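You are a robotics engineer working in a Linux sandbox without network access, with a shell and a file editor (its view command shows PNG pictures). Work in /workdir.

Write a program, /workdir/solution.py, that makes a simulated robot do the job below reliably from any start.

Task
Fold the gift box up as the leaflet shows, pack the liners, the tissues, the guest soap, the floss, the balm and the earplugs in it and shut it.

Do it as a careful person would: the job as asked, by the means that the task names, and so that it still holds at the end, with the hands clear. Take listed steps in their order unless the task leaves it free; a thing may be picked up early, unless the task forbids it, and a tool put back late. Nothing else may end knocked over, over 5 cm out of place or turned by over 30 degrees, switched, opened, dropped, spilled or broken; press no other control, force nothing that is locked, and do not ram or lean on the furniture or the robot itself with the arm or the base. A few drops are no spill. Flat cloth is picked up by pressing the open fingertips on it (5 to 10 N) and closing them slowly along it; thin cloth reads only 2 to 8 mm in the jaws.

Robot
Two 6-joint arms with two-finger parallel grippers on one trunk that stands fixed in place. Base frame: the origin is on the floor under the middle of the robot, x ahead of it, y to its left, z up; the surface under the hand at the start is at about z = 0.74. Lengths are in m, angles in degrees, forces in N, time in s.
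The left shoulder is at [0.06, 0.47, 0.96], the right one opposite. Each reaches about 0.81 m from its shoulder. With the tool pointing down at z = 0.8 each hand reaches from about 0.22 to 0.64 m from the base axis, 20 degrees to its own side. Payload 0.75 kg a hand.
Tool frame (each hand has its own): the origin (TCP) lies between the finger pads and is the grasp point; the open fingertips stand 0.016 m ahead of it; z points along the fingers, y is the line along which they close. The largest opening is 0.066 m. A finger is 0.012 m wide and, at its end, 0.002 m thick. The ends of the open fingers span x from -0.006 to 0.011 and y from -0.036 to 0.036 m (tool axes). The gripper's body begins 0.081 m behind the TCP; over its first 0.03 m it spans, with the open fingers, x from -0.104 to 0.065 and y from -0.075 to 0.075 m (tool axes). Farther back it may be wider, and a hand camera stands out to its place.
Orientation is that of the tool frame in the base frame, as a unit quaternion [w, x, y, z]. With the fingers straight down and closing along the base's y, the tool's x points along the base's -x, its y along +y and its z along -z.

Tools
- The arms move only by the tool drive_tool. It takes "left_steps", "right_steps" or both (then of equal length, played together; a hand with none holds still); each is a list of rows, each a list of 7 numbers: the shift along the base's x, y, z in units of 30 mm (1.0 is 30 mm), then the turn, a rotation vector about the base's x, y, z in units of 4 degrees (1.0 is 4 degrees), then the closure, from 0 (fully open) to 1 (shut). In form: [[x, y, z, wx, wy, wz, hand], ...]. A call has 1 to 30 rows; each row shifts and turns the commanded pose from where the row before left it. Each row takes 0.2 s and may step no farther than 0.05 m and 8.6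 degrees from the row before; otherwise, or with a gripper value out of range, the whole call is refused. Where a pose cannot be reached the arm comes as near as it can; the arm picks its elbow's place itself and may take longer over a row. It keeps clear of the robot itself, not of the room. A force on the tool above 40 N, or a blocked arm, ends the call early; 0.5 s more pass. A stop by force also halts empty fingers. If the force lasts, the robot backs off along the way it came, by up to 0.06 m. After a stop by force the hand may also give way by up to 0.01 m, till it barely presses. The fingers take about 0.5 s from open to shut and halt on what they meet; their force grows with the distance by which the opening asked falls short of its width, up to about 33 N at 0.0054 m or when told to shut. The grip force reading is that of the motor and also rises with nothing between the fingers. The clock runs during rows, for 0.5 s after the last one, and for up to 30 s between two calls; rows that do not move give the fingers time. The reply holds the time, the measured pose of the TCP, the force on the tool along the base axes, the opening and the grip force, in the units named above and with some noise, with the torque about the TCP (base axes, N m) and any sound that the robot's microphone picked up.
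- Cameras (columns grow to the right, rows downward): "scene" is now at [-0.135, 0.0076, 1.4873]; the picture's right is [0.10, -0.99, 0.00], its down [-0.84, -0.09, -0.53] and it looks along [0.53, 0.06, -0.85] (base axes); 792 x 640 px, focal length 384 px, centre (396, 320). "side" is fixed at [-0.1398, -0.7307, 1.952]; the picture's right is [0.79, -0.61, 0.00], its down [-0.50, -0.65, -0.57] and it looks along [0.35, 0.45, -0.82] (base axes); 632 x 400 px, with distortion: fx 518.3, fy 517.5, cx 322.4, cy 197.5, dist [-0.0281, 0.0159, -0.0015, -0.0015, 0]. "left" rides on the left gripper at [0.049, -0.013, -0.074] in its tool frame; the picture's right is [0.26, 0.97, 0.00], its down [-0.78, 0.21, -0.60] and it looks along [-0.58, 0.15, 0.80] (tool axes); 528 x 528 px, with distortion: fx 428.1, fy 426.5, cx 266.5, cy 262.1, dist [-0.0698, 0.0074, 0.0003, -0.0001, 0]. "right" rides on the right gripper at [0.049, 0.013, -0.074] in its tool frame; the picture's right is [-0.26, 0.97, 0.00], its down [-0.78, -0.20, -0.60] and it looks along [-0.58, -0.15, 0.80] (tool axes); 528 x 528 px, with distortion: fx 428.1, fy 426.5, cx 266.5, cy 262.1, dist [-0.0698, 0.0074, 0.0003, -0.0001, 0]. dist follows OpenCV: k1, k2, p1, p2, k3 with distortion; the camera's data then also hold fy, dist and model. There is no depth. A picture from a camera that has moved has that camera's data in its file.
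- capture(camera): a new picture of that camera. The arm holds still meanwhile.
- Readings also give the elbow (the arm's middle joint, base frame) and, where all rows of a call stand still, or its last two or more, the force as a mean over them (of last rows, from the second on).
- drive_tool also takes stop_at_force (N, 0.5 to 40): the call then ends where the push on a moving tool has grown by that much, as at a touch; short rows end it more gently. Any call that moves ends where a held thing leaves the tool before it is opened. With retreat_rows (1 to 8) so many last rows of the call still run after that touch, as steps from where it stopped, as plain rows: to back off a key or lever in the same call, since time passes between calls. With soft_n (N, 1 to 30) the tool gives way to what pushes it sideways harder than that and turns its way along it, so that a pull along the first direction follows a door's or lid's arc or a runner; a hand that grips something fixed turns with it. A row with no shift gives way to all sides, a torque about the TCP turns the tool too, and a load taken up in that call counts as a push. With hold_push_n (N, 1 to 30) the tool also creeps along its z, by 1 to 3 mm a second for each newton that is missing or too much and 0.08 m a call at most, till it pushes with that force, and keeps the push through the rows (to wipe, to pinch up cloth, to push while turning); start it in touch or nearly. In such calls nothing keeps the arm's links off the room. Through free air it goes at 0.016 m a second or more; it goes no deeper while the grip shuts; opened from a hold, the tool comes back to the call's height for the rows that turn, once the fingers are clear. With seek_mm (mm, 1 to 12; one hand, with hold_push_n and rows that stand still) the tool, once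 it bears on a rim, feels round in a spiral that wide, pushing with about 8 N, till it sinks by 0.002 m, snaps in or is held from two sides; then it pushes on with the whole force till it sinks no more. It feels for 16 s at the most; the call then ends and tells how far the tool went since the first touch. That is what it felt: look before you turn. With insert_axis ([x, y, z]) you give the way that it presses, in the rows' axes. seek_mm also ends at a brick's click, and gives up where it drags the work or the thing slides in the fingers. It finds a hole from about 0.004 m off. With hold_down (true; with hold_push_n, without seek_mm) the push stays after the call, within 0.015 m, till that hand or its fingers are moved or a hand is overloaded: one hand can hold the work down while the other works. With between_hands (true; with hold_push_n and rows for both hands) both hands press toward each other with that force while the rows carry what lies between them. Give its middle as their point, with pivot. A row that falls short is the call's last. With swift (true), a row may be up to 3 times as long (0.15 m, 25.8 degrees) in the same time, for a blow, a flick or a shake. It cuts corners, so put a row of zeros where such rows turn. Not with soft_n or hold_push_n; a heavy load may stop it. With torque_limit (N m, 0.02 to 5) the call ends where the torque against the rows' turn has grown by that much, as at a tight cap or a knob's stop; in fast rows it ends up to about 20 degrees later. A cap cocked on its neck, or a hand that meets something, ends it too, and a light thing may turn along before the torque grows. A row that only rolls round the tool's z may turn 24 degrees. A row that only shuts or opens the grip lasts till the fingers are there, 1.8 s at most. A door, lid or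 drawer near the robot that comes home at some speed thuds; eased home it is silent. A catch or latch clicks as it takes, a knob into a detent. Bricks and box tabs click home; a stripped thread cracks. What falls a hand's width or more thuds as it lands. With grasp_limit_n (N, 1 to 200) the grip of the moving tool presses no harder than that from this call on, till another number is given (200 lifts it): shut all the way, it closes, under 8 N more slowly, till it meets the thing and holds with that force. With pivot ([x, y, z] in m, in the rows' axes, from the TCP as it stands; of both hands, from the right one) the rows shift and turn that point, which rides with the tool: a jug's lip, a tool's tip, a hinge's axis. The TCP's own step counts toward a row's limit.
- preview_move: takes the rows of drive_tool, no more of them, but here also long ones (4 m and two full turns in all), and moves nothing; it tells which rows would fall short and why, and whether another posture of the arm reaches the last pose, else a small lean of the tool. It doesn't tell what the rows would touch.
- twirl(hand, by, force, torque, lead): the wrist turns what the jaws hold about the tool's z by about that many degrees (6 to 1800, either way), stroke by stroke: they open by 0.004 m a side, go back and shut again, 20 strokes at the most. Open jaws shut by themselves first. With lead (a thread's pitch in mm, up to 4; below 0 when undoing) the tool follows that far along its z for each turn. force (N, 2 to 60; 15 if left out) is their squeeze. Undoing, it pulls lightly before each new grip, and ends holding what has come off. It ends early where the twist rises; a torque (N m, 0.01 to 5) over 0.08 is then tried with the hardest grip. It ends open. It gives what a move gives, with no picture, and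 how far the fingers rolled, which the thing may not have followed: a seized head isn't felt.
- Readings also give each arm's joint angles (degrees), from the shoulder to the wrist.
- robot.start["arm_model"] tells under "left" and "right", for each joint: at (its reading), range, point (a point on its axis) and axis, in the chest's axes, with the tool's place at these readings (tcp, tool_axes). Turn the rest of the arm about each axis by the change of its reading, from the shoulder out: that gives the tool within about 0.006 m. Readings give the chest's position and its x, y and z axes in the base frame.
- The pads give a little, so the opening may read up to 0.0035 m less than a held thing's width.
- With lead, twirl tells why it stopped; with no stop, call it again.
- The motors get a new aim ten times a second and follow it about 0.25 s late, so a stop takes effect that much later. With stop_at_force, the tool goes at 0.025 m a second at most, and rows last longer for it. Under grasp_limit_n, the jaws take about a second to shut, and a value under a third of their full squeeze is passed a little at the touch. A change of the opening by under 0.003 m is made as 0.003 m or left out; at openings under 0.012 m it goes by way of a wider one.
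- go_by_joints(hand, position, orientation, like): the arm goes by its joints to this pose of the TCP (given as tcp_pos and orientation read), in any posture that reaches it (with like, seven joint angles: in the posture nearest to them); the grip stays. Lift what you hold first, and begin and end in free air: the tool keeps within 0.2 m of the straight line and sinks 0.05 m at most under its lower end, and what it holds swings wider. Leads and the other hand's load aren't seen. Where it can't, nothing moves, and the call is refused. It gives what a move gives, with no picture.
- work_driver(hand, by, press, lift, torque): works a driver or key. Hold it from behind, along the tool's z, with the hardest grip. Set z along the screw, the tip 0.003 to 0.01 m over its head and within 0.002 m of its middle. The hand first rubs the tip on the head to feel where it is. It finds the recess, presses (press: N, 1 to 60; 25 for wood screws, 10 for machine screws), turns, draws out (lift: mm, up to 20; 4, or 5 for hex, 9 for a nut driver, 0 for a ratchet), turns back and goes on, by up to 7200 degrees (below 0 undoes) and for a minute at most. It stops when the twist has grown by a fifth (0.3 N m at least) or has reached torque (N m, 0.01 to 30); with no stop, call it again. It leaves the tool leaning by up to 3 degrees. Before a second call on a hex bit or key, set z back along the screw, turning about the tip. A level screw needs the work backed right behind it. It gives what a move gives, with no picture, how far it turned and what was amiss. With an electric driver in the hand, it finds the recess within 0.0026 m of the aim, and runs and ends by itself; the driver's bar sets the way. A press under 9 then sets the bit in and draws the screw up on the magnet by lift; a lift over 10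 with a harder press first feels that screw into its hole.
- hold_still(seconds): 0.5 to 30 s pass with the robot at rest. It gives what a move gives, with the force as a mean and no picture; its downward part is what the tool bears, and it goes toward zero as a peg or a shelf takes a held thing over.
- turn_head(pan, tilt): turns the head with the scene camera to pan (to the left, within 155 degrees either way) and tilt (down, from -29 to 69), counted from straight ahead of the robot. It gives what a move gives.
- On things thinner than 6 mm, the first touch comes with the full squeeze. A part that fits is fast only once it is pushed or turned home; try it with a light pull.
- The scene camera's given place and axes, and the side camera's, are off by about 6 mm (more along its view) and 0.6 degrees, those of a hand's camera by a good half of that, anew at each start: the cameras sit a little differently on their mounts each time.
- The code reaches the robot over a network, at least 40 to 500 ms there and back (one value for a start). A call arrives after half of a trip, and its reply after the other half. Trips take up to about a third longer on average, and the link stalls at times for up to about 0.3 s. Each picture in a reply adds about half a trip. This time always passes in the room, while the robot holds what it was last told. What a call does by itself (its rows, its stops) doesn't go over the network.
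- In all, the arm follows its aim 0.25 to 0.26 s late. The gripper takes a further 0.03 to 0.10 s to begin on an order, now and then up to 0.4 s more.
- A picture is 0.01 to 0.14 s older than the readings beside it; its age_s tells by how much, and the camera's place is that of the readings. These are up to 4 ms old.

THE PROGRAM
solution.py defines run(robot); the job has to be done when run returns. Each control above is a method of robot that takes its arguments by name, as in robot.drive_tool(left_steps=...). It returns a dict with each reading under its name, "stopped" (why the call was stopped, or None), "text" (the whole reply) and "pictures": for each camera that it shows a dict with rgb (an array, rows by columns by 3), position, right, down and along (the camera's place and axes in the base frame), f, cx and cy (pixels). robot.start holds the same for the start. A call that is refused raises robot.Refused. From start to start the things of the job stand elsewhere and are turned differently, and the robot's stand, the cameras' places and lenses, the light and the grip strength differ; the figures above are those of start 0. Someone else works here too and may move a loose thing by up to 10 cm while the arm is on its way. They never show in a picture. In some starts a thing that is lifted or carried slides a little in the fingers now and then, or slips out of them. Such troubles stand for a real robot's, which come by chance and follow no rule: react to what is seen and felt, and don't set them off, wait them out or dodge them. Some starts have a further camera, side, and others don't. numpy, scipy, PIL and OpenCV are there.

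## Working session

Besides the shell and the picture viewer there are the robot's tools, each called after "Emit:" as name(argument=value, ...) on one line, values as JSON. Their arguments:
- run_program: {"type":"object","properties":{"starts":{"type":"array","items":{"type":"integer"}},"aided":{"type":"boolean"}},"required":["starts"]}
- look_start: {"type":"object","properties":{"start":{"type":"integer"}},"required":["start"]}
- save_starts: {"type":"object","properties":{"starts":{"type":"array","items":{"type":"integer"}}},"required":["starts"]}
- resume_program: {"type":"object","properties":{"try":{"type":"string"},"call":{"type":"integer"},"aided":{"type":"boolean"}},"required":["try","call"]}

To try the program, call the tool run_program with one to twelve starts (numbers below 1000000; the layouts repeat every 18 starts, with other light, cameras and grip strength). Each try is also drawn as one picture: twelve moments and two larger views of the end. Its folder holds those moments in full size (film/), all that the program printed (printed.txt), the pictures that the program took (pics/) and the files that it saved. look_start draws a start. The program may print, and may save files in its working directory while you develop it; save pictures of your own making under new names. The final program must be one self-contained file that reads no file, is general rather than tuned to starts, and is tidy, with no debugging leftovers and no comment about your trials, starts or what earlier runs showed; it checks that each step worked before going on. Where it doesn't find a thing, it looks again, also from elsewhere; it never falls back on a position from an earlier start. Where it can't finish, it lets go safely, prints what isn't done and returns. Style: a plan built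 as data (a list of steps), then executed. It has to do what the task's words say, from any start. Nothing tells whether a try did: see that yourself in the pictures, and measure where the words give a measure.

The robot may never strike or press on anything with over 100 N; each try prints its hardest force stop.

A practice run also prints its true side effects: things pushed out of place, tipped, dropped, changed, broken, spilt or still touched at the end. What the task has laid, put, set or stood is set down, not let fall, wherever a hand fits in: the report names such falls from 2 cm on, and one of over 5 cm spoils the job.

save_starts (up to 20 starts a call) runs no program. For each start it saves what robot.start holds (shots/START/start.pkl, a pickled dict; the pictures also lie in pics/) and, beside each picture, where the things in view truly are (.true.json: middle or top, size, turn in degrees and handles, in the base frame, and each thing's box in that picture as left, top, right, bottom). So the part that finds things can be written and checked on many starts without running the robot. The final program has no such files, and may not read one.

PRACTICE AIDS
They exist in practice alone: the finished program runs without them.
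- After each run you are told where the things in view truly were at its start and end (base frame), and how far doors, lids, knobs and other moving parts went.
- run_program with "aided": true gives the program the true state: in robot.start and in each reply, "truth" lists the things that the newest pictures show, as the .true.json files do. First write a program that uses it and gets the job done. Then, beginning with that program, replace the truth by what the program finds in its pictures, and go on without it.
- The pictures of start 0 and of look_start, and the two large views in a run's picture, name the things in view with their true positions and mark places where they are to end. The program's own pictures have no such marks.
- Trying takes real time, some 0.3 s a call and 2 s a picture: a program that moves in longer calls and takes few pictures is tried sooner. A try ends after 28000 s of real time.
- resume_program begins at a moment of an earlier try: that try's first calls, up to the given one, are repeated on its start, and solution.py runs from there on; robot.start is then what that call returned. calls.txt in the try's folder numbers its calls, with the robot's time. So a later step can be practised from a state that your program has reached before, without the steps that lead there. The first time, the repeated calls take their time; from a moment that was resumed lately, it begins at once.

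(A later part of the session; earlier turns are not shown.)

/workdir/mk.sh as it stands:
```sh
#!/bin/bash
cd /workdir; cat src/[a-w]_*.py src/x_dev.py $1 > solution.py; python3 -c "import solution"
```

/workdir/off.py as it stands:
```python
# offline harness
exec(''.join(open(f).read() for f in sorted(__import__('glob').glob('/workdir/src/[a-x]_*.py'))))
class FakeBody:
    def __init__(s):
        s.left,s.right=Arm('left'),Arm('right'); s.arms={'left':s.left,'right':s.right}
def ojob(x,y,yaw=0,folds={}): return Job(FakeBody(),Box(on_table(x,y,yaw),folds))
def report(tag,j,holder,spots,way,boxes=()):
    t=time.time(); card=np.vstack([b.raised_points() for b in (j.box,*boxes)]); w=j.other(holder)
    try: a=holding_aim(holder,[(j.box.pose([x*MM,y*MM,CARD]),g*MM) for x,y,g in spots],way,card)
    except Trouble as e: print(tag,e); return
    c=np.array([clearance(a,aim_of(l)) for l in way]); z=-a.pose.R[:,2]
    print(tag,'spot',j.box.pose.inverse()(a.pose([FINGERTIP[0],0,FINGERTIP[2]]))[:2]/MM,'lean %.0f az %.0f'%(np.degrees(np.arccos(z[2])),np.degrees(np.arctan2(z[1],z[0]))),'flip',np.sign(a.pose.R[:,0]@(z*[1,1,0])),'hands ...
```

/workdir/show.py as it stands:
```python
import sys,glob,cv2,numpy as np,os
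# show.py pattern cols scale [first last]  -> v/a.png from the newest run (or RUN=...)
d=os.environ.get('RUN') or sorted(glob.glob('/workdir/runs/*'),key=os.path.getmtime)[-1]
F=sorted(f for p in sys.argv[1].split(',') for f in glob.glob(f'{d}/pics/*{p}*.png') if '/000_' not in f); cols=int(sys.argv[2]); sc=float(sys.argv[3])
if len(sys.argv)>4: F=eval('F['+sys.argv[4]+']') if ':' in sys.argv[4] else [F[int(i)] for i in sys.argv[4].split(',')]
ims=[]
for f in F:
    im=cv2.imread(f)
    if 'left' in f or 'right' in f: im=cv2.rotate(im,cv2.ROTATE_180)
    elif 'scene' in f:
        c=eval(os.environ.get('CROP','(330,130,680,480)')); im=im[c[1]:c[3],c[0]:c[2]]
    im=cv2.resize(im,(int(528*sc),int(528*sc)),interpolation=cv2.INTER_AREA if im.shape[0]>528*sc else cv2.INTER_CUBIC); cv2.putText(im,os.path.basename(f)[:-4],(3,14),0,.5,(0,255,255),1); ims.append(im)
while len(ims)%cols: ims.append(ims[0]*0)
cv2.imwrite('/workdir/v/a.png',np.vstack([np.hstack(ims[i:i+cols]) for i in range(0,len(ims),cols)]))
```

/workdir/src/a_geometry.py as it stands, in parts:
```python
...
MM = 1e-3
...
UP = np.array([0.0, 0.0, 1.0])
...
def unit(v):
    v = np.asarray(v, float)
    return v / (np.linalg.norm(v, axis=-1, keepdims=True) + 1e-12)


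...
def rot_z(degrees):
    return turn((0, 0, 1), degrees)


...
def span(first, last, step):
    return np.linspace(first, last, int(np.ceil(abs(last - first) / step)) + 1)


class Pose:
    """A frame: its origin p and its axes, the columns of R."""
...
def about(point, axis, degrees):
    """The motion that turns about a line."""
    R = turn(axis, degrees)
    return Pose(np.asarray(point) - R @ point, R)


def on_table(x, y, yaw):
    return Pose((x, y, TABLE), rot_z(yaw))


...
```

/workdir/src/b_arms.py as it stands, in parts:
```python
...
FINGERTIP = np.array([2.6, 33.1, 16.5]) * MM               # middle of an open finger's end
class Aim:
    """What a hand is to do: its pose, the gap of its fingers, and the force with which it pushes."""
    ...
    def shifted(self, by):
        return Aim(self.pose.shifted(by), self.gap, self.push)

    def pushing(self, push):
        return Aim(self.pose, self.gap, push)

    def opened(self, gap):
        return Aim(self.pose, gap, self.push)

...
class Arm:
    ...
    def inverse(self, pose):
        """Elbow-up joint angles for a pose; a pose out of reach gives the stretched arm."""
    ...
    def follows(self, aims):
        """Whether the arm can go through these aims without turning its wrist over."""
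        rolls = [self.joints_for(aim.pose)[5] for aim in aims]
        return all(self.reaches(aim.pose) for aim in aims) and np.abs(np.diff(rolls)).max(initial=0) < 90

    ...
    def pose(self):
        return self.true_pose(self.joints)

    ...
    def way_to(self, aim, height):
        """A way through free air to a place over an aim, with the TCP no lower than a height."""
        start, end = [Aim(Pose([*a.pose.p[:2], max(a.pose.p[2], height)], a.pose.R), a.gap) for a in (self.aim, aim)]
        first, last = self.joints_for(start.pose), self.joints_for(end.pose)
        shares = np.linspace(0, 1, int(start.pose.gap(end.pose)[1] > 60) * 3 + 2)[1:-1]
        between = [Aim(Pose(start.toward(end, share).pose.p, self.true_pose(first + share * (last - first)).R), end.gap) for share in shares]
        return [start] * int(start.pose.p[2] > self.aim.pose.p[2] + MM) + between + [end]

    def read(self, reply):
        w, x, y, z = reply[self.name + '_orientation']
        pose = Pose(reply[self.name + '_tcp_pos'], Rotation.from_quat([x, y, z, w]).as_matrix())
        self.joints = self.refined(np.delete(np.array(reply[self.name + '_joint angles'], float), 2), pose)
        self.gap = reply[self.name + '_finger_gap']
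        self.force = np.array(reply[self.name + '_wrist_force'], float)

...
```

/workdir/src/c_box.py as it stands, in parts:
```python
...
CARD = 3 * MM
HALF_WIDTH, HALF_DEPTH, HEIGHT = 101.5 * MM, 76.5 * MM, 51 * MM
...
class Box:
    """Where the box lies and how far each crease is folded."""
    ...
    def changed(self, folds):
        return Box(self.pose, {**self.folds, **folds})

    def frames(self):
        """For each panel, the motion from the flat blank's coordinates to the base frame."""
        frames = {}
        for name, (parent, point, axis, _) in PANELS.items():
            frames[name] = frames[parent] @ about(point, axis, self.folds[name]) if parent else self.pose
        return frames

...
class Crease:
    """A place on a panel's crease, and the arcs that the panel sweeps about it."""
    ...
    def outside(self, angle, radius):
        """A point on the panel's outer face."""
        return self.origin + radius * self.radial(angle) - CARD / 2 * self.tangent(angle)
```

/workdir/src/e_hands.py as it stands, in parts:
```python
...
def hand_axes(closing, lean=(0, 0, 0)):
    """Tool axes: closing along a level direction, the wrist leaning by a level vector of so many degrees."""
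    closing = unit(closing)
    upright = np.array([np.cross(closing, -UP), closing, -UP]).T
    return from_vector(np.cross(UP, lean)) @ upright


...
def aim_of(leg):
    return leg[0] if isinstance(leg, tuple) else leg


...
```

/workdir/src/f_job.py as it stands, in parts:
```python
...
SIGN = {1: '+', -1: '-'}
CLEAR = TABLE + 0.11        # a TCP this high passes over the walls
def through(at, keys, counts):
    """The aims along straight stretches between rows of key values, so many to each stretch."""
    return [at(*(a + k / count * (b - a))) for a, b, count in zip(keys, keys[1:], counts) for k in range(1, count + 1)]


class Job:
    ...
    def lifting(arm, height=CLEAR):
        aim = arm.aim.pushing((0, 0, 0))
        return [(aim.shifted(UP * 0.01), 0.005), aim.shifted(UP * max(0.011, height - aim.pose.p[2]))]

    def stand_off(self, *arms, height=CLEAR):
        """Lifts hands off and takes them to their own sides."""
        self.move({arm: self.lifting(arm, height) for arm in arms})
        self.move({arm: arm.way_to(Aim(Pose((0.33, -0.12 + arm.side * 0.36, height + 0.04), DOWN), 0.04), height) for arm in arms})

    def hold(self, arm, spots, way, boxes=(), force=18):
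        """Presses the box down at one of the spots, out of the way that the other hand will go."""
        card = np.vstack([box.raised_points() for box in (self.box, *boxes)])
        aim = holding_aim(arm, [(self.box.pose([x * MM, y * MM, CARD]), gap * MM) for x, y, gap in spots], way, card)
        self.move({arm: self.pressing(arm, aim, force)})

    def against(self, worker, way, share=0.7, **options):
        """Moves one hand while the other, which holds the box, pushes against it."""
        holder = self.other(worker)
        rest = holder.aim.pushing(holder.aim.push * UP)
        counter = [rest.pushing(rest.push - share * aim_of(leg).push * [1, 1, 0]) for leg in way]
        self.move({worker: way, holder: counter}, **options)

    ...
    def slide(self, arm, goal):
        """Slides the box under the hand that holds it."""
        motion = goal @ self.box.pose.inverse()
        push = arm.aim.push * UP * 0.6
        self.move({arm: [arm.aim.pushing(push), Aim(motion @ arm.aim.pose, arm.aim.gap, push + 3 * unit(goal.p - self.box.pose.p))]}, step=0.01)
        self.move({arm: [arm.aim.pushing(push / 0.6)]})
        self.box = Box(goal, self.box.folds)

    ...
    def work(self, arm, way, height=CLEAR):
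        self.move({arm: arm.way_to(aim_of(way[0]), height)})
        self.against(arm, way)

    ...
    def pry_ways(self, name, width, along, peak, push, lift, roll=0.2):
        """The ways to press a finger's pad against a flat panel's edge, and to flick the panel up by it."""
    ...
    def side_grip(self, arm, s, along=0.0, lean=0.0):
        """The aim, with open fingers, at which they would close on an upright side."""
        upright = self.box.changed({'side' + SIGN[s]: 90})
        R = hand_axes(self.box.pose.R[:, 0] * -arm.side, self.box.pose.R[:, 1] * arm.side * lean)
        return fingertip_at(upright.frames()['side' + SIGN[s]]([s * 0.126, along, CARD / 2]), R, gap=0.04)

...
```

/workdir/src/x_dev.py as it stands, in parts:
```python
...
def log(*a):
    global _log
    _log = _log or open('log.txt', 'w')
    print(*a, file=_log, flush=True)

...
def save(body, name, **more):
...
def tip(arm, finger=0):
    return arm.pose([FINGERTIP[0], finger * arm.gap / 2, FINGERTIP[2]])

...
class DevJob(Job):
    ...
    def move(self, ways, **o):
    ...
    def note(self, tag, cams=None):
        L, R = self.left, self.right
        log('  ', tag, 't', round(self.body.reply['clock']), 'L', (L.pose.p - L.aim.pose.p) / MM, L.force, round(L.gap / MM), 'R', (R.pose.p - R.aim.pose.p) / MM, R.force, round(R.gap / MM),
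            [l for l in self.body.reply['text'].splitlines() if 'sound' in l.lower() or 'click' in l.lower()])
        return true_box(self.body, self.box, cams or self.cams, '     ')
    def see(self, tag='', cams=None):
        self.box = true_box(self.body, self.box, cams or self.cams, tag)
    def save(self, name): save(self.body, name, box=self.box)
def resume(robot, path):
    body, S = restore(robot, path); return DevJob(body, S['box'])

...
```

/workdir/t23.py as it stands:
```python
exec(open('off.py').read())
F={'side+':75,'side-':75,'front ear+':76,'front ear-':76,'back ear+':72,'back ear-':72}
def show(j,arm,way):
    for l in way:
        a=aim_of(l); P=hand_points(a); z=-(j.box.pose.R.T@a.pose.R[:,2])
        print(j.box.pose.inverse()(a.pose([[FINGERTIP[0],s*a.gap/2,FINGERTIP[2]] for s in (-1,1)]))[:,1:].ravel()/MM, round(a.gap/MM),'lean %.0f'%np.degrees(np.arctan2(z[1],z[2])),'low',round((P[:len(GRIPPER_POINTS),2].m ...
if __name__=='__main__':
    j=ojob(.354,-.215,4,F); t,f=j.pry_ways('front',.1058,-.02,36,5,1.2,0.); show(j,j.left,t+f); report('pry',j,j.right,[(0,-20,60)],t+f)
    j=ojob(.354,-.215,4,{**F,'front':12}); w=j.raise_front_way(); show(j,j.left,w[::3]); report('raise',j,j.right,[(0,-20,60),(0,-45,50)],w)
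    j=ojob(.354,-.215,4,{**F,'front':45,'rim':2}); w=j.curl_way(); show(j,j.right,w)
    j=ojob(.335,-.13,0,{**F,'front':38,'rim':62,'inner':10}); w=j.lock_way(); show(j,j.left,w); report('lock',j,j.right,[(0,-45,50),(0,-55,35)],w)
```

```bash
cd /workdir; cat > exp.py <<'E'
def run(robot):
    j=resume(robot,'052_start16/pinched'); L,R=j.left,j.right
    j.cams=('scene',); j.see('begin')
    def n(t):
        j.note(t); log('      tip',j.box.pose.inverse()(tip(L))/MM, j.body.reply['left_grasp_force'], L.gap)
    a=L.aim.pushing(-UP*4)
    for N in (18,12,8,6,4,2):
        j.move({L:[a]*6},grasp_limit_n=N); n('N%d'%N)
    j.move({L:[a.pushing((0,0,0))]*2+[a.opened(.03).pushing((0,0,0))]*5+[a.opened(.03).pushing((0,0,0)).shifted(UP*.07)]},grasp_limit_n=200); n('up')
    j.stand_off(L,R); j.see('off'); j.save('locked')
E
./mk.sh exp.py
```

```text
(no output)
```

Emit:
resume_program(try="052_start16", call=298, aided=true)

```text
start 16: the program ran to its end; ended at 891 s after 18 calls; force stops 0; side effects: none; picture: runs/057_start16/film.png
truly, at the start (base frame, m): gift box middle [0.339, -0.138, 0.741], turned -178.0 degrees; liners middle [0.446, 0.136, 0.757], turned -178.0 degrees; gift box inside top [0.339, -0.139, 0.743], turned -178.0 degrees; tissues middle [0.365, 0.212, 0.757], turned -174.0 degrees; guest soap middle [0.444, 0.214, 0.754], turned 178.0 degrees; floss middle [0.29, 0.132, 0.752], turned 87.0 degrees; balm middle [0.368, 0.134, 0.753], turned 102.0 degrees; earplugs middle [0.288, 0.21, 0.756], turned -176.0 degrees; gift box front wall middle [0.336, -0.036, 0.741], turned to -0.0 degrees (shut 90.0, open 0.0); gift box wall top middle [0.336, -0.008, 0.741], turned to -0.0 degrees (shut 90.0, open 0.0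); gift box inner wall middle [0.335, 0.02, 0.741], turned to -0.0 degrees (shut 90.0, open 0.0); gift box left front ear middle [0.463, -0.032, 0.741], turned to -0.0 degrees (shut 90.0, open 0.0); goods tray middle [0.367, 0.173, 0.746], turned 92.0 degrees; gift box right front ear middle [0.21, -0.039, 0.741], turned to -0.0 degrees (shut 90.0, open 0.0); gift box left side middle [0.466, -0.134, 0.741], turned to 0.0 degrees (shut 90.0, open 0.0); gift box right side middle [0.213, -0.141, 0.741], turned to 0.0 degrees (shut 90.0, open 0.0)
truly, at the end (base frame, m): gift box middle [0.339, -0.137, 0.741], turned -177.0 degrees; liners middle [0.446, 0.136, 0.757], turned -178.0 degrees; gift box inside top [0.339, -0.139, 0.743], turned -177.0 degrees; tissues middle [0.365, 0.212, 0.757], turned -174.0 degrees; guest soap middle [0.444, 0.214, 0.754], turned 178.0 degrees; floss middle [0.29, 0.132, 0.752], turned 87.0 degrees; balm middle [0.368, 0.134, 0.753], turned 102.0 degrees; earplugs middle [0.288, 0.21, 0.756], turned -176.0 degrees; gift box lid flap middle [0.355, -0.427, 0.742], turned to 0.2 degrees (shut 90.0, open 0.0); goods tray middle [0.367, 0.173, 0.746], turned 92.0 degrees; gift box lid middle [0.35, -0.335, 0.741], turned to -0.0 degrees (shut 90.0, open 0.0); gift box right lid wing middle [0.234, -0.345, 0.742], turned to 0.2 degrees (shut 90.0, open 0.0); gift box left lid wing middle [0.466, -0.332, 0.742], turned to 0.1 degrees (shut 90.0, open 0.0); gift box back wall middle [0.344, -0.239, 0.741], turned to 0.0 degrees (shut 90.0, open 0.0); gift box right back ear middle [0.267, -0.226, 0.767], turned to 66.5 degrees (shut 90.0, open 0.0); gift box left back ear middle [0.418, -0.213, 0.767], turned to 75.2 degrees (shut 90.0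, open 0.0)
truly, parts that move: gift box front wall turns from 90 (shut) to 0 (open) degrees: -0 at the start, -0 to 89.9 on the way, 89.5 at the end; gift box wall top turns from 90 (shut) to 0 (open) degrees: -0 at the start, -0 to 81 on the way, 80.9 at the end; gift box inner wall turns from 90 (shut) to 0 (open) degrees: -0 at the start, -0 to 108.8 on the way, 98.2 at the end; gift box left front ear turns from 90 (shut) to 0 (open) degrees: -0 at the start, -0 to -0 on the way, -0 at the end; gift box right front ear turns from 90 (shut) to 0 (open) degrees: -0 at the start, -0 to -0 on the way, -0 at the end; gift box left side turns from 90 (shut) to 0 (open) degrees: 0 at the start, 0 to 89.1 on the way, 89.1 at the end; gift box right side turns from 90 (shut) to 0 (open) degrees: 0 at the start, 0 to 89.3 on the way, 89.3 at the end; gift box back wall turns from 90 (shut) to 0 (open) degrees: 0.2 at the start, 0 to 0.2 on the way, 0 at the end
```

```bash
cd /workdir; ./lg
```

```text
begin call 299 box [ 341.2 -134.6] 3.2 tilt 0 {'front': 89.9, 'inner': 108.7, 'rim': 71.4, 'back ear+': 75.3, 'back ear-': 66.5, 'side+': 89.1, 'side-': 89.3}
   N18 t 870 L [-2.8  1.  -0. ] [ 2.5 -9.6  8.9] 8 R [ 4.8 -0.3  0.4] [-4.8 -4.5 19.7] 40 []
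      call 301 box [ 341.2 -134.6] 3.2 tilt 0 {'front': 89.9, 'inner': 107.7, 'rim': 72.5, 'back ear+': 75.3, 'back ear-': 66.5, 'side+': 89.1, 'side-': 89.3}
      tip [-2.4 75.7  8.2] 17.4 0.0085
   N12 t 872 L [-2.8  1.  -0.2] [ 3.2 -9.7  9.1] 9 R [ 4.8 -0.3  0.4] [-3.4 -4.2 21. ] 40 []
      call 303 box [ 341.2 -134.6] 3.2 tilt 0 {'front': 89.8, 'inner': 105.7, 'rim': 74.5, 'back ear+': 75.3, 'back ear-': 66.5, 'side+': 89.1, 'side-': 89.3}
      tip [-2.4 75.7  8. ] 13.5 0.0086
   N8 t 874 L [-2.9  1.2 -0.3] [-4.6 13.1  5.3] 9 R [ 4.8 -0.2  0.4] [-4.3 -4.1 20.7] 40 []
      call 305 box [ 341.5 -134.3] 3.2 tilt 0 {'front': 89.8, 'inner': 104.7, 'rim': 75.6, 'back ear+': 75.3, 'back ear-': 66.5, 'side+': 89.1, 'side-': 89.3}
      tip [-2.5 75.9  7.9] 7.7 0.0089
   N6 t 876 L [-2.7  1.1 -0.3] [-4.3 11.7  5.1] 9 R [ 4.8 -0.2  0.5] [-4.2 -3.6 20.4] 40 []
      call 307 box [ 341.7 -134.4] 3.1 tilt 0 {'front': 89.7, 'inner': 104.2, 'rim': 76.1, 'back ear+': 75.3, 'back ear-': 66.5, 'side+': 89.1, 'side-': 89.3}
      tip [-2.3 75.8  7.9] 7.6 0.0089
   #308 drive_tool: heard: click, click
   N4 t 878 L [-2.6  1.2 -1.4] [ 3.1 -8.3  5. ] 9 R [ 4.8 -0.2  0.4] [-3.4 -3.4 21.3] 40 ['heard: click, click']
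      call 309 box [ 341.7 -134.4] 3.1 tilt 0 {'front': 89.6, 'inner': 99.4, 'rim': 81.0, 'back ear+': 75.3, 'back ear-': 66.5, 'side+': 89.1, 'side-': 89.3}
      tip [-2.3 75.8  6.8] 4.0 0.0092
   N2 t 880 L [-2.6  1.2 -1.7] [ 2.6 -6.6  6.3] 9 R [ 4.9 -0.1  0.5] [-3.4 -3.6 20.2] 40 []
      call 311 box [ 341.7 -134.4] 3.1 tilt 0 {'front': 89.6, 'inner': 99.4, 'rim': 81.0, 'back ear+': 75.3, 'back ear-': 66.5, 'side+': 89.1, 'side-': 89.3}
      tip [-2.3 75.8  6.5] 4.4 0.0091
   up t 883 L [-2.2  2.3  1.4] [-0.5  0.  -4.8] 30 R [ 4.9 -0.1  0.5] [-3.3 -3.8 19.2] 40 []
      call 313 box [ 341.7 -134.4] 3.1 tilt 0 {'rim': 80.9, 'inner': 98.2, 'front': 89.5, 'back ear+': 75.3, 'back ear-': 66.5, 'side+': 89.1, 'side-': 89.3}
      tip [-1.9 76.8 79.6] 0.0 0.0302
off call 316 box [ 338.9 -136.8] 3.2 tilt 0 {'back ear-': 66.5, 'back ear+': 75.2}
saved locked at call 316
```

```bash
cd /workdir; cat >> src/f_job.py <<'E'

    def wing_way(self, s, slope, peak=150, cone=20, depth=18):
        """Takes a wing's front corner between the fingers and rolls it over toward the lid."""
        arm, name = self.right, 'wing' + SIGN[s]
        first, lid = self.box.folds[name], self.box.folds['lid']

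        def at(angle, flip, slope=slope, gap=0.0):
            frame = self.box.changed({'back': slope - lid, name: angle}).frames()[name]
            along = frame.R @ rot_z(s * cone) @ [0, 1, 0]
            closing = flip * frame.R[:, 2]
            R = np.array([np.cross(closing, along), closing, along]).T
            return Aim(Pose(frame([s * 0.127, -0.252 + depth * MM, CARD / 2]) - R @ (FINGERTIP * [1, 0, 1]), R), gap)

        def way(flip):
            start, last = at(first, flip, self.box.folds['back'] + lid, 0.05), at(80, flip, gap=0.03)
            return ([start.shifted(-start.pose.R[:, 2] * 0.05), (start, 0.015)] + [start.opened(0)] * 4
                    + [at(angle, flip) for angle in span(first, peak, 6.4)] + [at(peak, flip)] * 5
                    + [at(angle, flip) for angle in span(peak, 80, 8)] + [last] * 3 + [last.shifted(-last.pose.R[:, 2] * 0.06)])

        return [way(flip) for flip in (1, -1)]
E
cat > t26.py <<'E'
exec(open('t23.py').read().split("if __name__")[0])
F={'side+':89,'side-':89,'front ear+':90,'front ear-':90,'back ear+':85,'back ear-':85,'front':90,'rim':81,'inner':98}
j=ojob(.385,-.135,0,F); t,f=j.pry_ways('back',.2358,0,88,5,1.5,0.); show(j,j.right,t+f[::8]); print(len(f)); report('pry',j,j.left,[(0,0,50),(0,20,50)],t+f,[j.box.changed({'back':90})])
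j=ojob(.385,-.135,0,{**F,'back':48})
for s in (1,-1):
  for w in j.wing_way(s,70):
    print(s, j.right.follows([aim_of(l) for l in w]))
    show(j,j.right,w[1:32:5]); report('wing',j,j.left,[(0,0,50),(0,20,50)],w)
E
python3 t26.py
```

```text
[-318.3   30.1 -263.4   33. ] 55 lean -3 low 108 deck 143 True [  5.7  17.9 125.2   5.   36.8   1.7]
[-318.3   10.1 -263.4   13. ] 55 lean -3 low 88 deck 143 True [  5.7  21.2 125.4   5.5  33.2   1.2]
[-318.3    0.1 -263.4    3. ] 55 lean -3 low 78 deck 143 True [  5.7  23.  125.4   5.7  31.5   0.8]
[-312.3    0.1 -257.4    3. ] 55 lean -3 low 78 deck 143 True [  6.8  23.  125.3   5.7  31.5   1.9]
[-312.3    0.1 -257.4    3. ] 55 lean -3 low 78 deck 143 True [  6.8  23.  125.3   5.7  31.5   1.9]
[-312.3    0.1 -257.4    3. ] 55 lean -3 low 78 deck 143 True [  6.8  23.  125.3   5.7  31.5   1.9]
[-308.9   41.7 -253.9   44.6] 55 lean -3 low 120 deck 145 True [  7.4  16.1 124.6   4.7  38.9   3.7]
[-293.    95.  -238.1   97.9] 55 lean -3 low 173 deck 164 True [ 10.1   8.8 121.8   3.9  49.    7.5]
[-265.2  143.1 -210.2  146. ] 55 lean -3 low 221 deck 192 True [ 14.7   4.2 116.8   3.4  58.3  12.9]
[-226.8  183.3 -171.9  186.2] 55 lean -3 low 262 deck 220 True [ 20.8   2.7 110.    3.1  66.2  19.6]
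[-180.1  213.4 -125.2  216.3] 55 lean -3 low 292 deck 234 True [ 27.6   4.2 102.    2.8  72.4  26.8]
[-127.6  231.8  -72.7  234.7] 55 lean -3 low 310 deck 244 True [34.3  8.3 93.   2.6 77.  33.8]
[-146.7  226.7  -91.8  229.6] 55 lean -3 low 305 deck 241 True [32.   6.6 96.3  2.6 75.5 31.3]
61
pry spot [0. 0.] lean 34 az 88 flip -1.0 hands/deck [107 131] card 9 unreach [] 66 0.3s
1 True
[-200.5  101.8 -163.3  135.3] 50 lean -42 low 129 deck 310 True [  1.9  45.   68.8  39.9  90.7 -14.3]
[-130.4  149.5 -130.4  149.5] 0 lean -20 low 193 deck 329 True [14.4 43.8 56.9 23.5 94.8  9.6]
[-116.2  154.6 -116.2  154.6] 0 lean -9 low 220 deck 324 True [ 20.   43.2  54.4  14.3  95.5 -14.5]
[-106.2  158.3 -106.2  158.3] 0 lean -2 low 231 deck 309 True [ 25.3  36.6  63.7   5.8  87.1 -39.4]
[-103.2  159.4 -103.2  159.4] 0 lean -0 low 237 deck 275 True [ 29.4  27.1  79.3  -0.6  72.5 -64. ]
[-108.   157.6 -108.   157.6] 0 lean -3 low 228 deck 239 True [ 30.9  17.5  95.9  -3.5  55.2 -90.4]
[-116.7  154.5 -116.7  154.5] 0 lean -10 low 219 deck 197 True [  29.1   11.3  107.6   -0.3   41.4 -117.6]
wing spot [0. 0.] lean 34 az 88 flip -1.0 hands/deck [108 131] card 9 unreach [] 50 0.2s
1 False
[-163.3  135.3 -200.5  101.8] 50 lean -42 low 131 deck 285 True [  1.8  43.9  70.7  39.8  90.2 165.1]
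[-130.4  149.5 -130.4  149.5] 0 lean -20 low 189 deck 314 True [  14.4   42.5   59.    23.5   94.1 -170.7]
[-116.2  154.6 -116.2  154.6] 0 lean -9 low 210 deck 313 True [ 19.9  41.8  56.7  14.3  94.6 165.1]
[-106.2  158.3 -106.2  158.3] 0 lean -2 low 229 deck 307 True [ 25.   35.7  65.3   5.7  86.4 140.1]
[-103.2  159.4 -103.2  159.4] 0 lean -0 low 237 deck 276 True [ 28.8  26.6  80.   -0.6  72.2 115.5]
[-108.   157.6 -108.   157.6] 0 lean -3 low 225 deck 241 True [30.1 17.5 95.8 -3.4 55.2 88.8]
[-116.7  154.5 -116.7  154.5] 0 lean -10 low 209 deck 222 True [ 28.5  11.6 107.    0.   41.7  61.5]
wing spot [0. 0.] lean 34 az 88 flip -1.0 hands/deck [114 131] card 9 unreach [7, 8, 9] 50 0.2s
-1 False
[-200.5  101.8 -163.3  135.3] 50 lean -42 low 131 deck 44 True [  7.4 -17.3 165.1  88.5  35.5 -62.7]
[-130.4  149.5 -130.4  149.5] 0 lean -20 low 189 deck 91 True [ 46.8 -21.7 148.4  -4.   25.3  53.5]
[-116.2  154.6 -116.2  154.6] 0 lean -9 low 210 deck 98 True [ 52.5 -14.6 138.3 -12.6  39.3  95.3]
[-106.2  158.3 -106.2  158.3] 0 lean -2 low 229 deck 111 True [ 50.4  -6.5 127.1  -7.2  52.1 118.6]
[-103.2  159.4 -103.2  159.4] 0 lean -0 low 237 deck 126 True [ 44.4   0.8 117.8   1.   62.3 137.5]
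[-108.   157.6 -108.   157.6] 0 lean -3 low 225 deck 136 True [ 36.7   6.1 112.3  10.1  69.1 155.5]
[-116.7  154.5 -116.7  154.5] 0 lean -10 low 209 deck 142 True [ 30.1   8.4 111.5  17.7  71.6 169.7]
wing spot [0. 0.] lean 34 az 88 flip -1.0 hands/deck [115  44] card 9 unreach [] 50 0.2s
-1 False
[-163.3  135.3 -200.5  101.8] 50 lean -42 low 129 deck 41 True [  8.3 -17.9 166.   89.7  35.1 116.7]
[-130.4  149.5 -130.4  149.5] 0 lean -20 low 193 deck 90 True [  48.1  -22.1  149.1   -5.4   25.  -124.1]
[-116.2  154.6 -116.2  154.6] 0 lean -9 low 220 deck 97 True [ 53.8 -14.5 138.4 -13.2  39.4 -83. ]
[-106.2  158.3 -106.2  158.3] 0 lean -2 low 231 deck 111 True [ 51.4  -6.  126.7  -7.3  52.2 -60.4]
[-103.2  159.4 -103.2  159.4] 0 lean -0 low 237 deck 126 True [ 45.    1.5 117.    1.1  62.5 -41.9]
[-108.   157.6 -108.   157.6] 0 lean -3 low 228 deck 136 True [ 37.    6.9 111.2  10.2  69.3 -24.2]
[-116.7  154.5 -116.7  154.5] 0 lean -10 low 219 deck 142 True [ 30.2   9.3 110.4  17.7  71.7 -10.1]
wing spot [0. 0.] lean 34 az 88 flip -1.0 hands/deck [111  41] card 9 unreach [] 50 0.2s
```

```bash
cd /workdir; cat > exp.py <<'E'
def run(robot):
    j=resume(robot,'057_start16/locked'); L,R=j.left,j.right
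    j.cams=('scene',); j.see('begin')
    t,f=j.pry_ways('back',.2358,0,88,5,1.5,0.)
    j.hold(L,[(0,0,50),(0,20,50)],t+f,[j.box.changed({'back':90})]); j.note('held')
    j.slide(L,on_table(.385,-.135,0)); j.see('slid'); j.save('D')
    t,f=j.pry_ways('back',.2358,0,88,5,1.5,0.)
    j.work(R,t); j.note('touch')
    out=Crease(j.box,'back').out; miss=out*(out@(R.pose.p-R.aim.pose.p)); log('miss',miss/MM)
    f=[a.shifted(miss) for a in f]
    for i in range(0,55,9):
        j.against(R,f[i:i+9]); j.note('f%d'%i)
    j.move({R:[R.aim.pushing((0,0,0)).shifted([0,-.03,.03])]}); j.note('off')
    j.move({R:[R.aim.shifted([0,-.1,0.03])]}); j.see('off'); j.save('lid')
E
./mk.sh exp.py
```

```text
(no output)
```

Emit:
resume_program(try="057_start16", call=316, aided=true)

```text
start 16: the program crashed; ended at 900 s after 4 calls; force stops 0; side effects: care box is still touched; picture: runs/058_start16/film.png
truly, at the start (base frame, m): gift box middle [0.339, -0.138, 0.741], turned -178.0 degrees; liners middle [0.446, 0.136, 0.757], turned -178.0 degrees; gift box inside top [0.339, -0.139, 0.743], turned -178.0 degrees; tissues middle [0.365, 0.212, 0.757], turned -174.0 degrees; guest soap middle [0.444, 0.214, 0.754], turned 178.0 degrees; floss middle [0.29, 0.132, 0.752], turned 87.0 degrees; balm middle [0.368, 0.134, 0.753], turned 102.0 degrees; earplugs middle [0.288, 0.21, 0.756], turned -176.0 degrees; gift box front wall middle [0.336, -0.036, 0.741], turned to -0.0 degrees (shut 90.0, open 0.0); gift box wall top middle [0.336, -0.008, 0.741], turned to -0.0 degrees (shut 90.0, open 0.0); gift box inner wall middle [0.335, 0.02, 0.741], turned to -0.0 degrees (shut 90.0, open 0.0); gift box left front ear middle [0.463, -0.032,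 0.741], turned to -0.0 degrees (shut 90.0, open 0.0); goods tray middle [0.367, 0.173, 0.746], turned 92.0 degrees; gift box right front ear middle [0.21, -0.039, 0.741], turned to -0.0 degrees (shut 90.0, open 0.0); gift box left side middle [0.466, -0.134, 0.741], turned to 0.0 degrees (shut 90.0, open 0.0); gift box right side middle [0.213, -0.141, 0.741], turned to 0.0 degrees (shut 90.0, open 0.0)
truly, at the end (base frame, m): gift box middle [0.374, -0.133, 0.741], turned -179.0 degrees; liners middle [0.446, 0.136, 0.757], turned -178.0 degrees; tissues middle [0.365, 0.212, 0.757], turned -174.0 degrees; guest soap middle [0.444, 0.214, 0.754], turned 178.0 degrees; floss middle [0.29, 0.132, 0.752], turned 87.0 degrees; balm middle [0.368, 0.134, 0.753], turned 102.0 degrees; earplugs middle [0.288, 0.21, 0.756], turned -176.0 degrees; gift box inner wall middle [0.373, -0.063, 0.768], turned to 98.2 degrees (shut 90.0, open 0.0); gift box front wall middle [0.373, -0.056, 0.767], turned to 89.5 degrees (shut 90.0, open 0.0); gift box wall top middle [0.373, -0.059, 0.792], turned to 80.9 degrees (shut 90.0, open 0.0); gift box left side middle [0.475, -0.132, 0.767], turned to 89.1 degrees (shut 90.0, open 0.0); gift box right side middle [0.272, -0.134, 0.767], turned to 89.3 degrees (shut 90.0, open 0.0); gift box back wall middle [0.375, -0.235, 0.741], turned to -0.0 degrees (shut 90.0, open 0.0); gift box left back ear middle [0.449, -0.213, 0.767], turned to 75.2 degrees (shut 90.0, open 0.0); gift box right back ear middle [0.298, -0.218, 0.767], turned to 66.5 degrees (shut 90.0, open 0.0); gift box lid flap middle [0.376, -0.423, 0.741], turned to 0.2 degrees (shut 90.0, open 0.0)
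truly, parts that move: gift box front wall turns from 90 (shut) to 0 (open) degrees: -0 at the start, -0 to 89.9 on the way, 89.5 at the end; gift box wall top turns from 90 (shut) to 0 (open) degrees: -0 at the start, -0 to 81 on the way, 80.9 at the end; gift box inner wall turns from 90 (shut) to 0 (open) degrees: -0 at the start, -0 to 108.8 on the way, 98.2 at the end; gift box left front ear turns from 90 (shut) to 0 (open) degrees: -0 at the start, -0 to -0 on the way, -0 at the end; gift box right front ear turns from 90 (shut) to 0 (open) degrees: -0 at the start, -0 to -0 on the way, -0 at the end; gift box left side turns from 90 (shut) to 0 (open) degrees: 0 at the start, 0 to 89.1 on the way, 89.1 at the end; gift box right side turns from 90 (shut) to 0 (open) degrees: 0 at the start, 0 to 89.3 on the way, 89.3 at the end; gift box back wall turns from 90 (shut) to 0 (open) degrees: 0.2 at the start, 0 to 0.2 on the way, -0 at the end
Traceback (most recent call last):
  File "solution.py", line 1148, in run
    j.slide(L,on_table(.385,-.135,0)); j.see('slid'); j.save('D')
    ~~~~~~~^^^^^^^^^^^^^^^^^^^^^^^^^^
  File "solution.py", line 830, in slide
    self.move({arm: [arm.aim.pushing(push), Aim(motion @ arm.aim.pose, arm.aim.gap, push + 3 * unit(goal.p - self.box.pose.p))]}, step=0.01)
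    ~~~~~~~~~^^^^^^^^^^^^^^^^^^^^^^^^^^^^^^^^^^^^^^^^^^^^^^^^^^^^^^^^^^^^^^^^^^^^^^^^^^^^^^^^^^^^^^^^^^^^^^^^^^^^^^^^^^^^^^^^^^^^^^^^^^^^^^^
  File "solution.py", line 1125, in move
    try: self.body.move(ways, **o)
         ~~~~~~~~~~~~~~^^^^^^^^^^^
  File "solution.py", line 325, in move
    stages = self.play(stages, options)
  File "solution.py", line 344, in play
    raise Trouble('an arm was stopped: ' + why)
<run_path>.Trouble: an arm was stopped: left hand out of reach, approached as far as the arm can: row 7 (row 7: joint 2 at its end (1 is at the shoulder); short by 0.007 m and 1.0 degrees)
```

```bash
cd /workdir; ./lg; CROP='(360,100,700,440)' python3 show.py scene 4 0.6
```

```text
begin call 317 box [ 338.9 -136.8] 3.2 tilt 0 {'back ear-': 66.5, 'back ear+': 75.2}
   held t 898 L [-2.9 -1.3 -1. ] [-7.5 12.9 18.4] 50 R [ 1.9 -1.1  1.8] [ 4.2  0.5 -3.2] 40 []
      call 319 box [ 338.7 -137.1] 3.2 tilt 0 {'inner': 98.2, 'front': 89.5, 'rim': 80.9, 'side+': 89.1, 'side-': 89.3, 'back ear+': 75.2, 'back ear-': 66.5}
   UNREACHABLE left [1]
   STOP left hand out of reach, approached as far as the arm can: row 7 (row 7: joint 2 at its end (1 is at the shoulder); short by 0.007 m and 1.0 degrees)
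```

View /workdir/v/a.png

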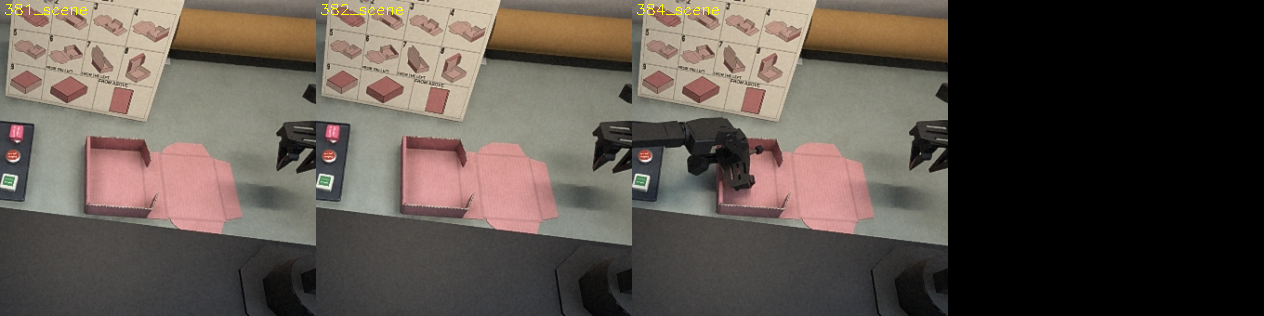

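```bash
cd /workdir; cat > exp.py <<'E'
def run(robot):
    j=resume(robot,'057_start16/locked'); L,R=j.left,j.right
    j.cams=('scene',); j.see('begin')
    j.hold(R,[(0,-20,60)],[L.aim]); j.slide(R,on_table(.385,-.135,0)); j.stand_off(R); j.see('slid')
    t,f=j.pry_ways('back',.2358,0,88,5,1.5,0.)
    j.hold(L,[(0,0,50),(0,20,50)],t+f,[j.box.changed({'back':90})]); j.see('held'); j.save('D')
    t,f=j.pry_ways('back',.2358,0,88,5,1.5,0.)
    j.work(R,t); j.note('touch')
    out=Crease(j.box,'back').out; miss=out*(out@(R.pose.p-R.aim.pose.p)); log('miss',miss/MM)
    f=[a.shifted(miss) for a in f]
    for i in range(0,55,9):
        j.against(R,f[i:i+9]); j.note('f%d'%i)
    j.move({R:[R.aim.pushing((0,0,0)).shifted([0,-.03,.03])]}); j.note('off')
    j.move({R:[R.aim.shifted([0,-.1,0.03])]}); j.see('off'); j.save('lid')
E
./mk.sh exp.py
```

```text
(no output)
```

Emit:
resume_program(try="057_start16", call=316, aided=true)

```text
start 16: the program ran to its end; ended at 939 s after 30 calls; force stops 0; side effects: care box is still touched; picture: runs/059_start16/film.png
truly, at the start (base frame, m): gift box middle [0.339, -0.138, 0.741], turned -178.0 degrees; liners middle [0.446, 0.136, 0.757], turned -178.0 degrees; gift box inside top [0.339, -0.139, 0.743], turned -178.0 degrees; tissues middle [0.365, 0.212, 0.757], turned -174.0 degrees; guest soap middle [0.444, 0.214, 0.754], turned 178.0 degrees; floss middle [0.29, 0.132, 0.752], turned 87.0 degrees; balm middle [0.368, 0.134, 0.753], turned 102.0 degrees; earplugs middle [0.288, 0.21, 0.756], turned -176.0 degrees; gift box front wall middle [0.336, -0.036, 0.741], turned to -0.0 degrees (shut 90.0, open 0.0); gift box wall top middle [0.336, -0.008, 0.741], turned to -0.0 degrees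 (shut 90.0, open 0.0); gift box inner wall middle [0.335, 0.02, 0.741], turned to -0.0 degrees (shut 90.0, open 0.0); gift box left front ear middle [0.463, -0.032, 0.741], turned to -0.0 degrees (shut 90.0, open 0.0); goods tray middle [0.367, 0.173, 0.746], turned 92.0 degrees; gift box right front ear middle [0.21, -0.039, 0.741], turned to -0.0 degrees (shut 90.0, open 0.0); gift box left side middle [0.466, -0.134, 0.741], turned to 0.0 degrees (shut 90.0, open 0.0); gift box right side middle [0.213, -0.141, 0.741], turned to 0.0 degrees (shut 90.0, open 0.0)
truly, at the end (base frame, m): gift box middle [0.38, -0.133, 0.741], turned -179.0 degrees; liners middle [0.446, 0.136, 0.757], turned -178.0 degrees; gift box inside top [0.38, -0.135, 0.743], turned -179.0 degrees; tissues middle [0.365, 0.212, 0.757], turned -174.0 degrees; guest soap middle [0.444, 0.214, 0.754], turned 178.0 degrees; floss middle [0.29, 0.132, 0.752], turned 87.0 degrees; balm middle [0.368, 0.134, 0.753], turned 102.0 degrees; earplugs middle [0.288, 0.21, 0.756], turned -176.0 degrees; gift box front wall middle [0.378, -0.056, 0.767], turned to 89.5 degrees (shut 90.0, open 0.0); gift box wall top middle [0.378, -0.059, 0.792], turned to 80.9 degrees (shut 90.0, open 0.0); gift box left side middle [0.482, -0.131, 0.767], turned to 89.0 degrees (shut 90.0, open 0.0); gift box right side middle [0.278, -0.135, 0.767], turned to 89.2 degrees (shut 90.0, open 0.0); gift box back wall middle [0.382, -0.235, 0.742], turned to 0.3 degrees (shut 90.0, open 0.0); gift box left back ear middle [0.456, -0.212, 0.767], turned to 75.2 degrees (shut 90.0, open 0.0); gift box right back ear middle [0.305, -0.219, 0.767], turned to 66.4 degrees (shut 90.0, open 0.0); gift box lid middle [0.384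, -0.331, 0.742], turned to -0.3 degrees (shut 90.0, open 0.0)
truly, parts that move: gift box front wall turns from 90 (shut) to 0 (open) degrees: -0 at the start, -0 to 89.5 on the way, 89.5 at the end; gift box wall top turns from 90 (shut) to 0 (open) degrees: -0 at the start, -0 to 80.9 on the way, 80.9 at the end; gift box inner wall turns from 90 (shut) to 0 (open) degrees: -0 at the start, -0 to -0 on the way, -0 at the end; gift box left front ear turns from 90 (shut) to 0 (open) degrees: -0 at the start, -0 to -0 on the way, -0 at the end; gift box right front ear turns from 90 (shut) to 0 (open) degrees: -0 at the start, -0 to -0 on the way, -0 at the end; gift box left side turns from 90 (shut) to 0 (open) degrees: 0 at the start, 0 to 89.1 on the way, 89 at the end; gift box right side turns from 90 (shut) to 0 (open) degrees: 0 at the start, 0 to 89.3 on the way, 89.2 at the end; gift box lid flap turns from 90 (shut) to 0 (open) degrees: 0.2 at the start, 0.2 to 1 on the way, 1 at the end
```

```bash
cd /workdir; ./lg; CROP='(360,100,700,440)' python3 show.py scene 4 0.6 2:
```

```text
begin call 317 box [ 338.9 -136.8] 3.2 tilt 0 {'back ear-': 66.5, 'back ear+': 75.2}
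slid call 323 box [ 379.1 -131.6] 1.1 tilt 0 {'back ear-': 66.4, 'rim': 80.9}
held call 325 box [ 379.8 -132.6] 1.1 tilt 0 {'front': 89.5, 'rim': 80.9, 'side+': 89.1, 'side-': 89.3, 'back ear+': 75.2, 'back ear-': 66.4}
saved D at call 325
   touch t 916 L [-3.6 -0.3 -0.8] [ 0.9  1.9 18.8] 50 R [1.9 2.  0.1] [-6.5 -5.1  8.3] 55 []
      call 328 box [ 379.8 -132.7] 1.1 tilt 0 {'front': 89.5, 'rim': 80.9, 'side+': 89.1, 'side-': 89.3, 'back ear+': 75.2}
miss [-0.   1.9 -0. ]
   f0 t 919 L [-3.7 -0.3 -0.7] [ 1.2  2.5 17.8] 50 R [1.1 2.6 0.1] [-1.2 -2.7 -7.9] 55 []
      call 330 box [ 379.8 -132.6] 1.1 tilt 0 {'front': 89.5, 'rim': 80.9, 'lid': 5.5, 'side+': 89.1, 'side-': 89.3, 'back': 5.7, 'back ear+': 75.2}
   f9 t 921 L [-3.7 -0.4 -0.7] [ 0.3  2.3 16.9] 50 R [ 1.2  4.7 -1. ] [ 0.4 -0.5 -7.9] 55 []
      call 332 box [ 379.8 -132.7] 1.1 tilt 0 {'front': 89.5, 'rim': 80.9, 'side+': 89.1, 'side-': 89.3, 'back ear+': 75.2, 'flap': 1.0, 'back ear-': 66.4}
   f18 t 924 L [-3.7 -0.4 -0.7] [-8.6 14.8 18. ] 50 R [ 0.2  4.6 -0.9] [-0.8 -0.8 -7.3] 55 []
      call 334 box [ 379.8 -132.8] 1.1 tilt 0 {'front': 89.5, 'rim': 80.9, 'side+': 89.1, 'side-': 89.3, 'back ear+': 75.2, 'back ear-': 66.4}
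   f27 t 927 L [-3.7 -0.6 -0.7] [ 3.9 -2.2 18.2] 50 R [-0.2  4.  -2.1] [-9.3 -5.6 -2.3] 55 []
      call 336 box [ 379.8 -132.8] 1.1 tilt 0 {'front': 89.5, 'rim': 80.9, 'side+': 89.0, 'side-': 89.3, 'back ear+': 75.2, 'back ear-': 66.4}
   f36 t 929 L [-3.6 -0.6 -0.8] [ 3.2 -1.2 19.7] 50 R [-0.9  3.1 -3.1] [-9.1 -6.2 -3.4] 55 []
      call 338 box [ 379.8 -132.9] 1.1 tilt 0 {'front': 89.5, 'rim': 80.9, 'side+': 89.0, 'side-': 89.2, 'back ear+': 75.2, 'back ear-': 66.4}
   f45 t 932 L [-3.7 -0.6 -0.8] [-4.4  8.6 18.9] 50 R [-0.   1.  -4.6] [-8.9 -8.  -4. ] 55 []
      call 340 box [ 379.8 -132.9] 1.1 tilt 0 {'front': 89.5, 'rim': 80.9, 'side+': 89.0, 'side-': 89.2, 'back ear+': 75.2, 'back ear-': 66.4}
   f54 t 936 L [-3.7 -0.7 -0.8] [ 6.1 -5.3 19.1] 50 R [ 1.6  0.8 -0.5] [-0.5  0.1 -6.4] 55 []
      call 342 box [ 379.8 -132.8] 1.1 tilt 0 {'front': 89.5, 'rim': 80.9, 'side+': 89.0, 'side-': 89.2, 'back ear+': 75.2, 'back ear-': 66.4, 'flap': 1.0}
   off t 937 L [-3.7 -0.7 -0.8] [ 5.2 -4.9 18.9] 50 R [ 0.9  1.5 -0.2] [ 0.1  0.6 -7.3] 55 []
      call 344 box [ 379.8 -132.9] 1.2 tilt 0 {'front': 89.5, 'rim': 80.9, 'side+': 89.0, 'side-': 89.2, 'back ear+': 75.2, 'back ear-': 66.4}
off call 346 box [ 379.8 -132.9] 1.2 tilt 0 {'front': 89.5, 'rim': 80.9, 'side+': 89.0, 'side-': 89.2, 'back ear+': 75.2, 'back ear-': 66.4}
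saved lid at call 346
```

View /workdir/v/a.png

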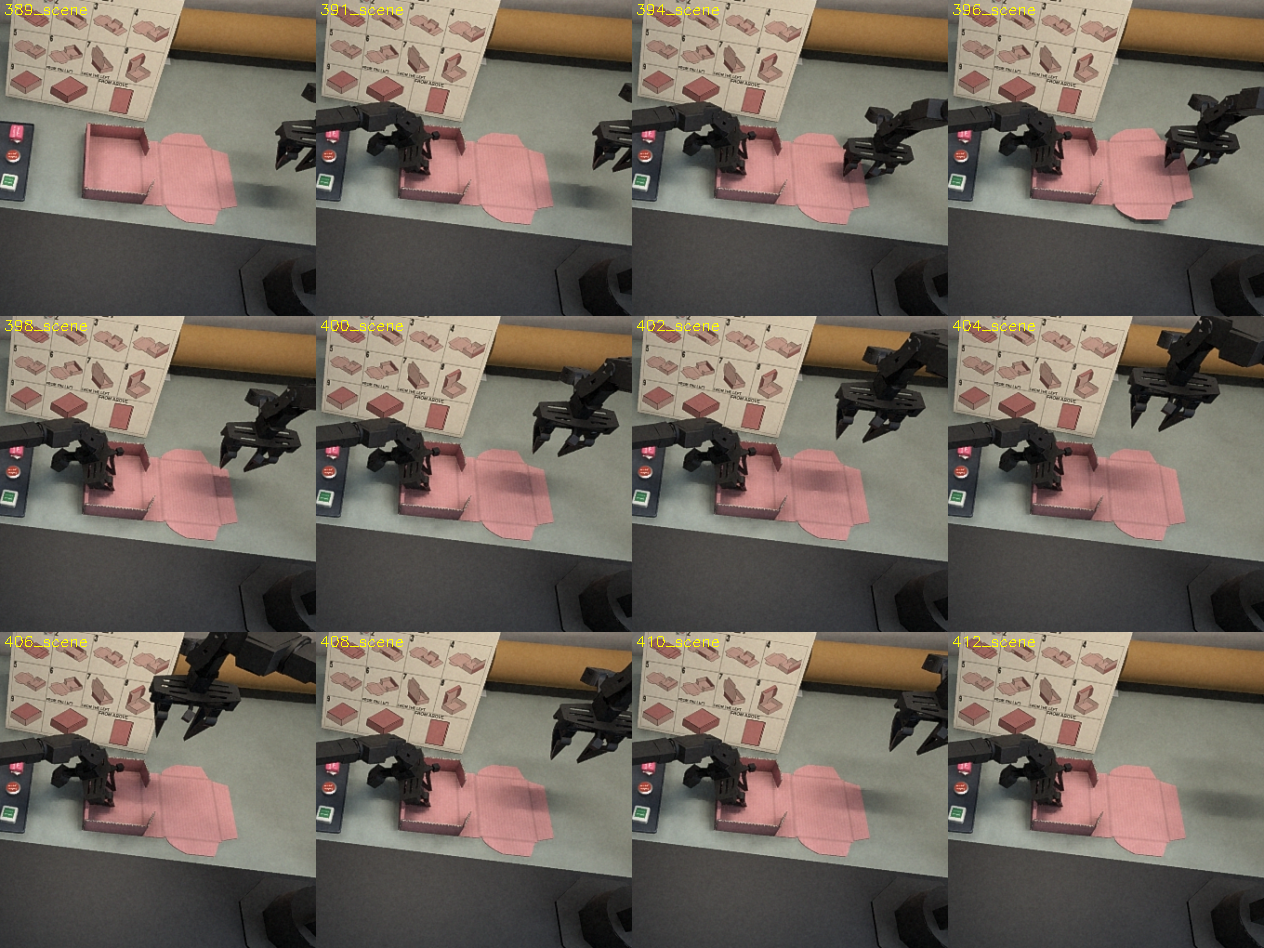

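```bash
cd /workdir; cat >> src/f_job.py <<'E'

    def lid_aim(self, box, slope, x=0.0, reach=0.2358, overlap=0.024, lean=None, gap=0.06):
        """The aim that has the edge of the straight lid lying on the rear finger's pad."""
        forward = box.pose.R[:, 1]
        R = hand_axes(forward * [1, 1, 0], -unit(forward * [1, 1, 0]) * (np.clip(80 - slope, 0, 55) if lean is None else lean))
        edge = Crease(box, 'back', x).outside(slope, reach)
        return Aim(Pose(edge + overlap * R[:, 2] - R @ [FINGERTIP[0], -gap / 2, FINGERTIP[2]], R), gap)

    def raise_lid(self, tip=14):
        """One hand tips the box forward by a side; the other gets a finger under the flap and swings the lid up."""
        holder, arm = self.left, self.right
        grip = self.side_grip(holder, -1, -0.02, 32)

        def tipped(angle):
            return about(self.box.pose([0, HALF_DEPTH, 0]), self.box.pose.R[:, 0], -angle)

        def held(angle, force=0.0):
            return Aim(tipped(angle) @ grip.pose, 0.0, -UP * force)

        def at(angle, slope):
            return self.lid_aim(Box(tipped(angle) @ self.box.pose), slope)

        start = at(tip, -3).shifted(-self.box.pose.R[:, 1] * 0.05)
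        self.move({holder: holder.way_to(grip, CLEAR) + [(grip, 0.015)] + [held(0)] * 4 + [held(angle) for angle in span(0, tip, 3)],
                   arm: arm.way_to(start, CLEAR)})
        self.note('tipped')
        keys = np.array([[tip, -3, 0], [tip, 2, 0], [0, 26, 3], [0, 40, 9], [0, 97, 6]])
        self.move({arm: [start, (at(tip, -3), 0.015)]})
        self.note('under')
        self.move({arm: through(lambda angle, slope, _: at(angle, slope), keys, (2, 7, 4, 12)) + [at(0, 97)] * 4,
                   holder: through(lambda angle, _, force: held(angle, force), keys, (2, 7, 4, 12))})
        self.note('up')
        self.move({arm: [at(0, slope) for slope in span(97, 35, 7)] + [at(0, 35).shifted(-self.box.pose.R[:, 1] * 0.05)]})
        self.note('down')
        self.move({holder: [held(0)] + [grip] * 3 + [grip.shifted(UP * 0.07)]})
E
cat > exp.py <<'E'
def run(robot):
    j=resume(robot,'059_start16/lid'); L,R=j.left,j.right
    j.cams=('scene',); j.move({L:j.lifting(L)}); j.see('begin')
    j.raise_lid(); j.see('end'); j.save('lid')
E
./mk.sh exp.py
```

```text
(no output)
```

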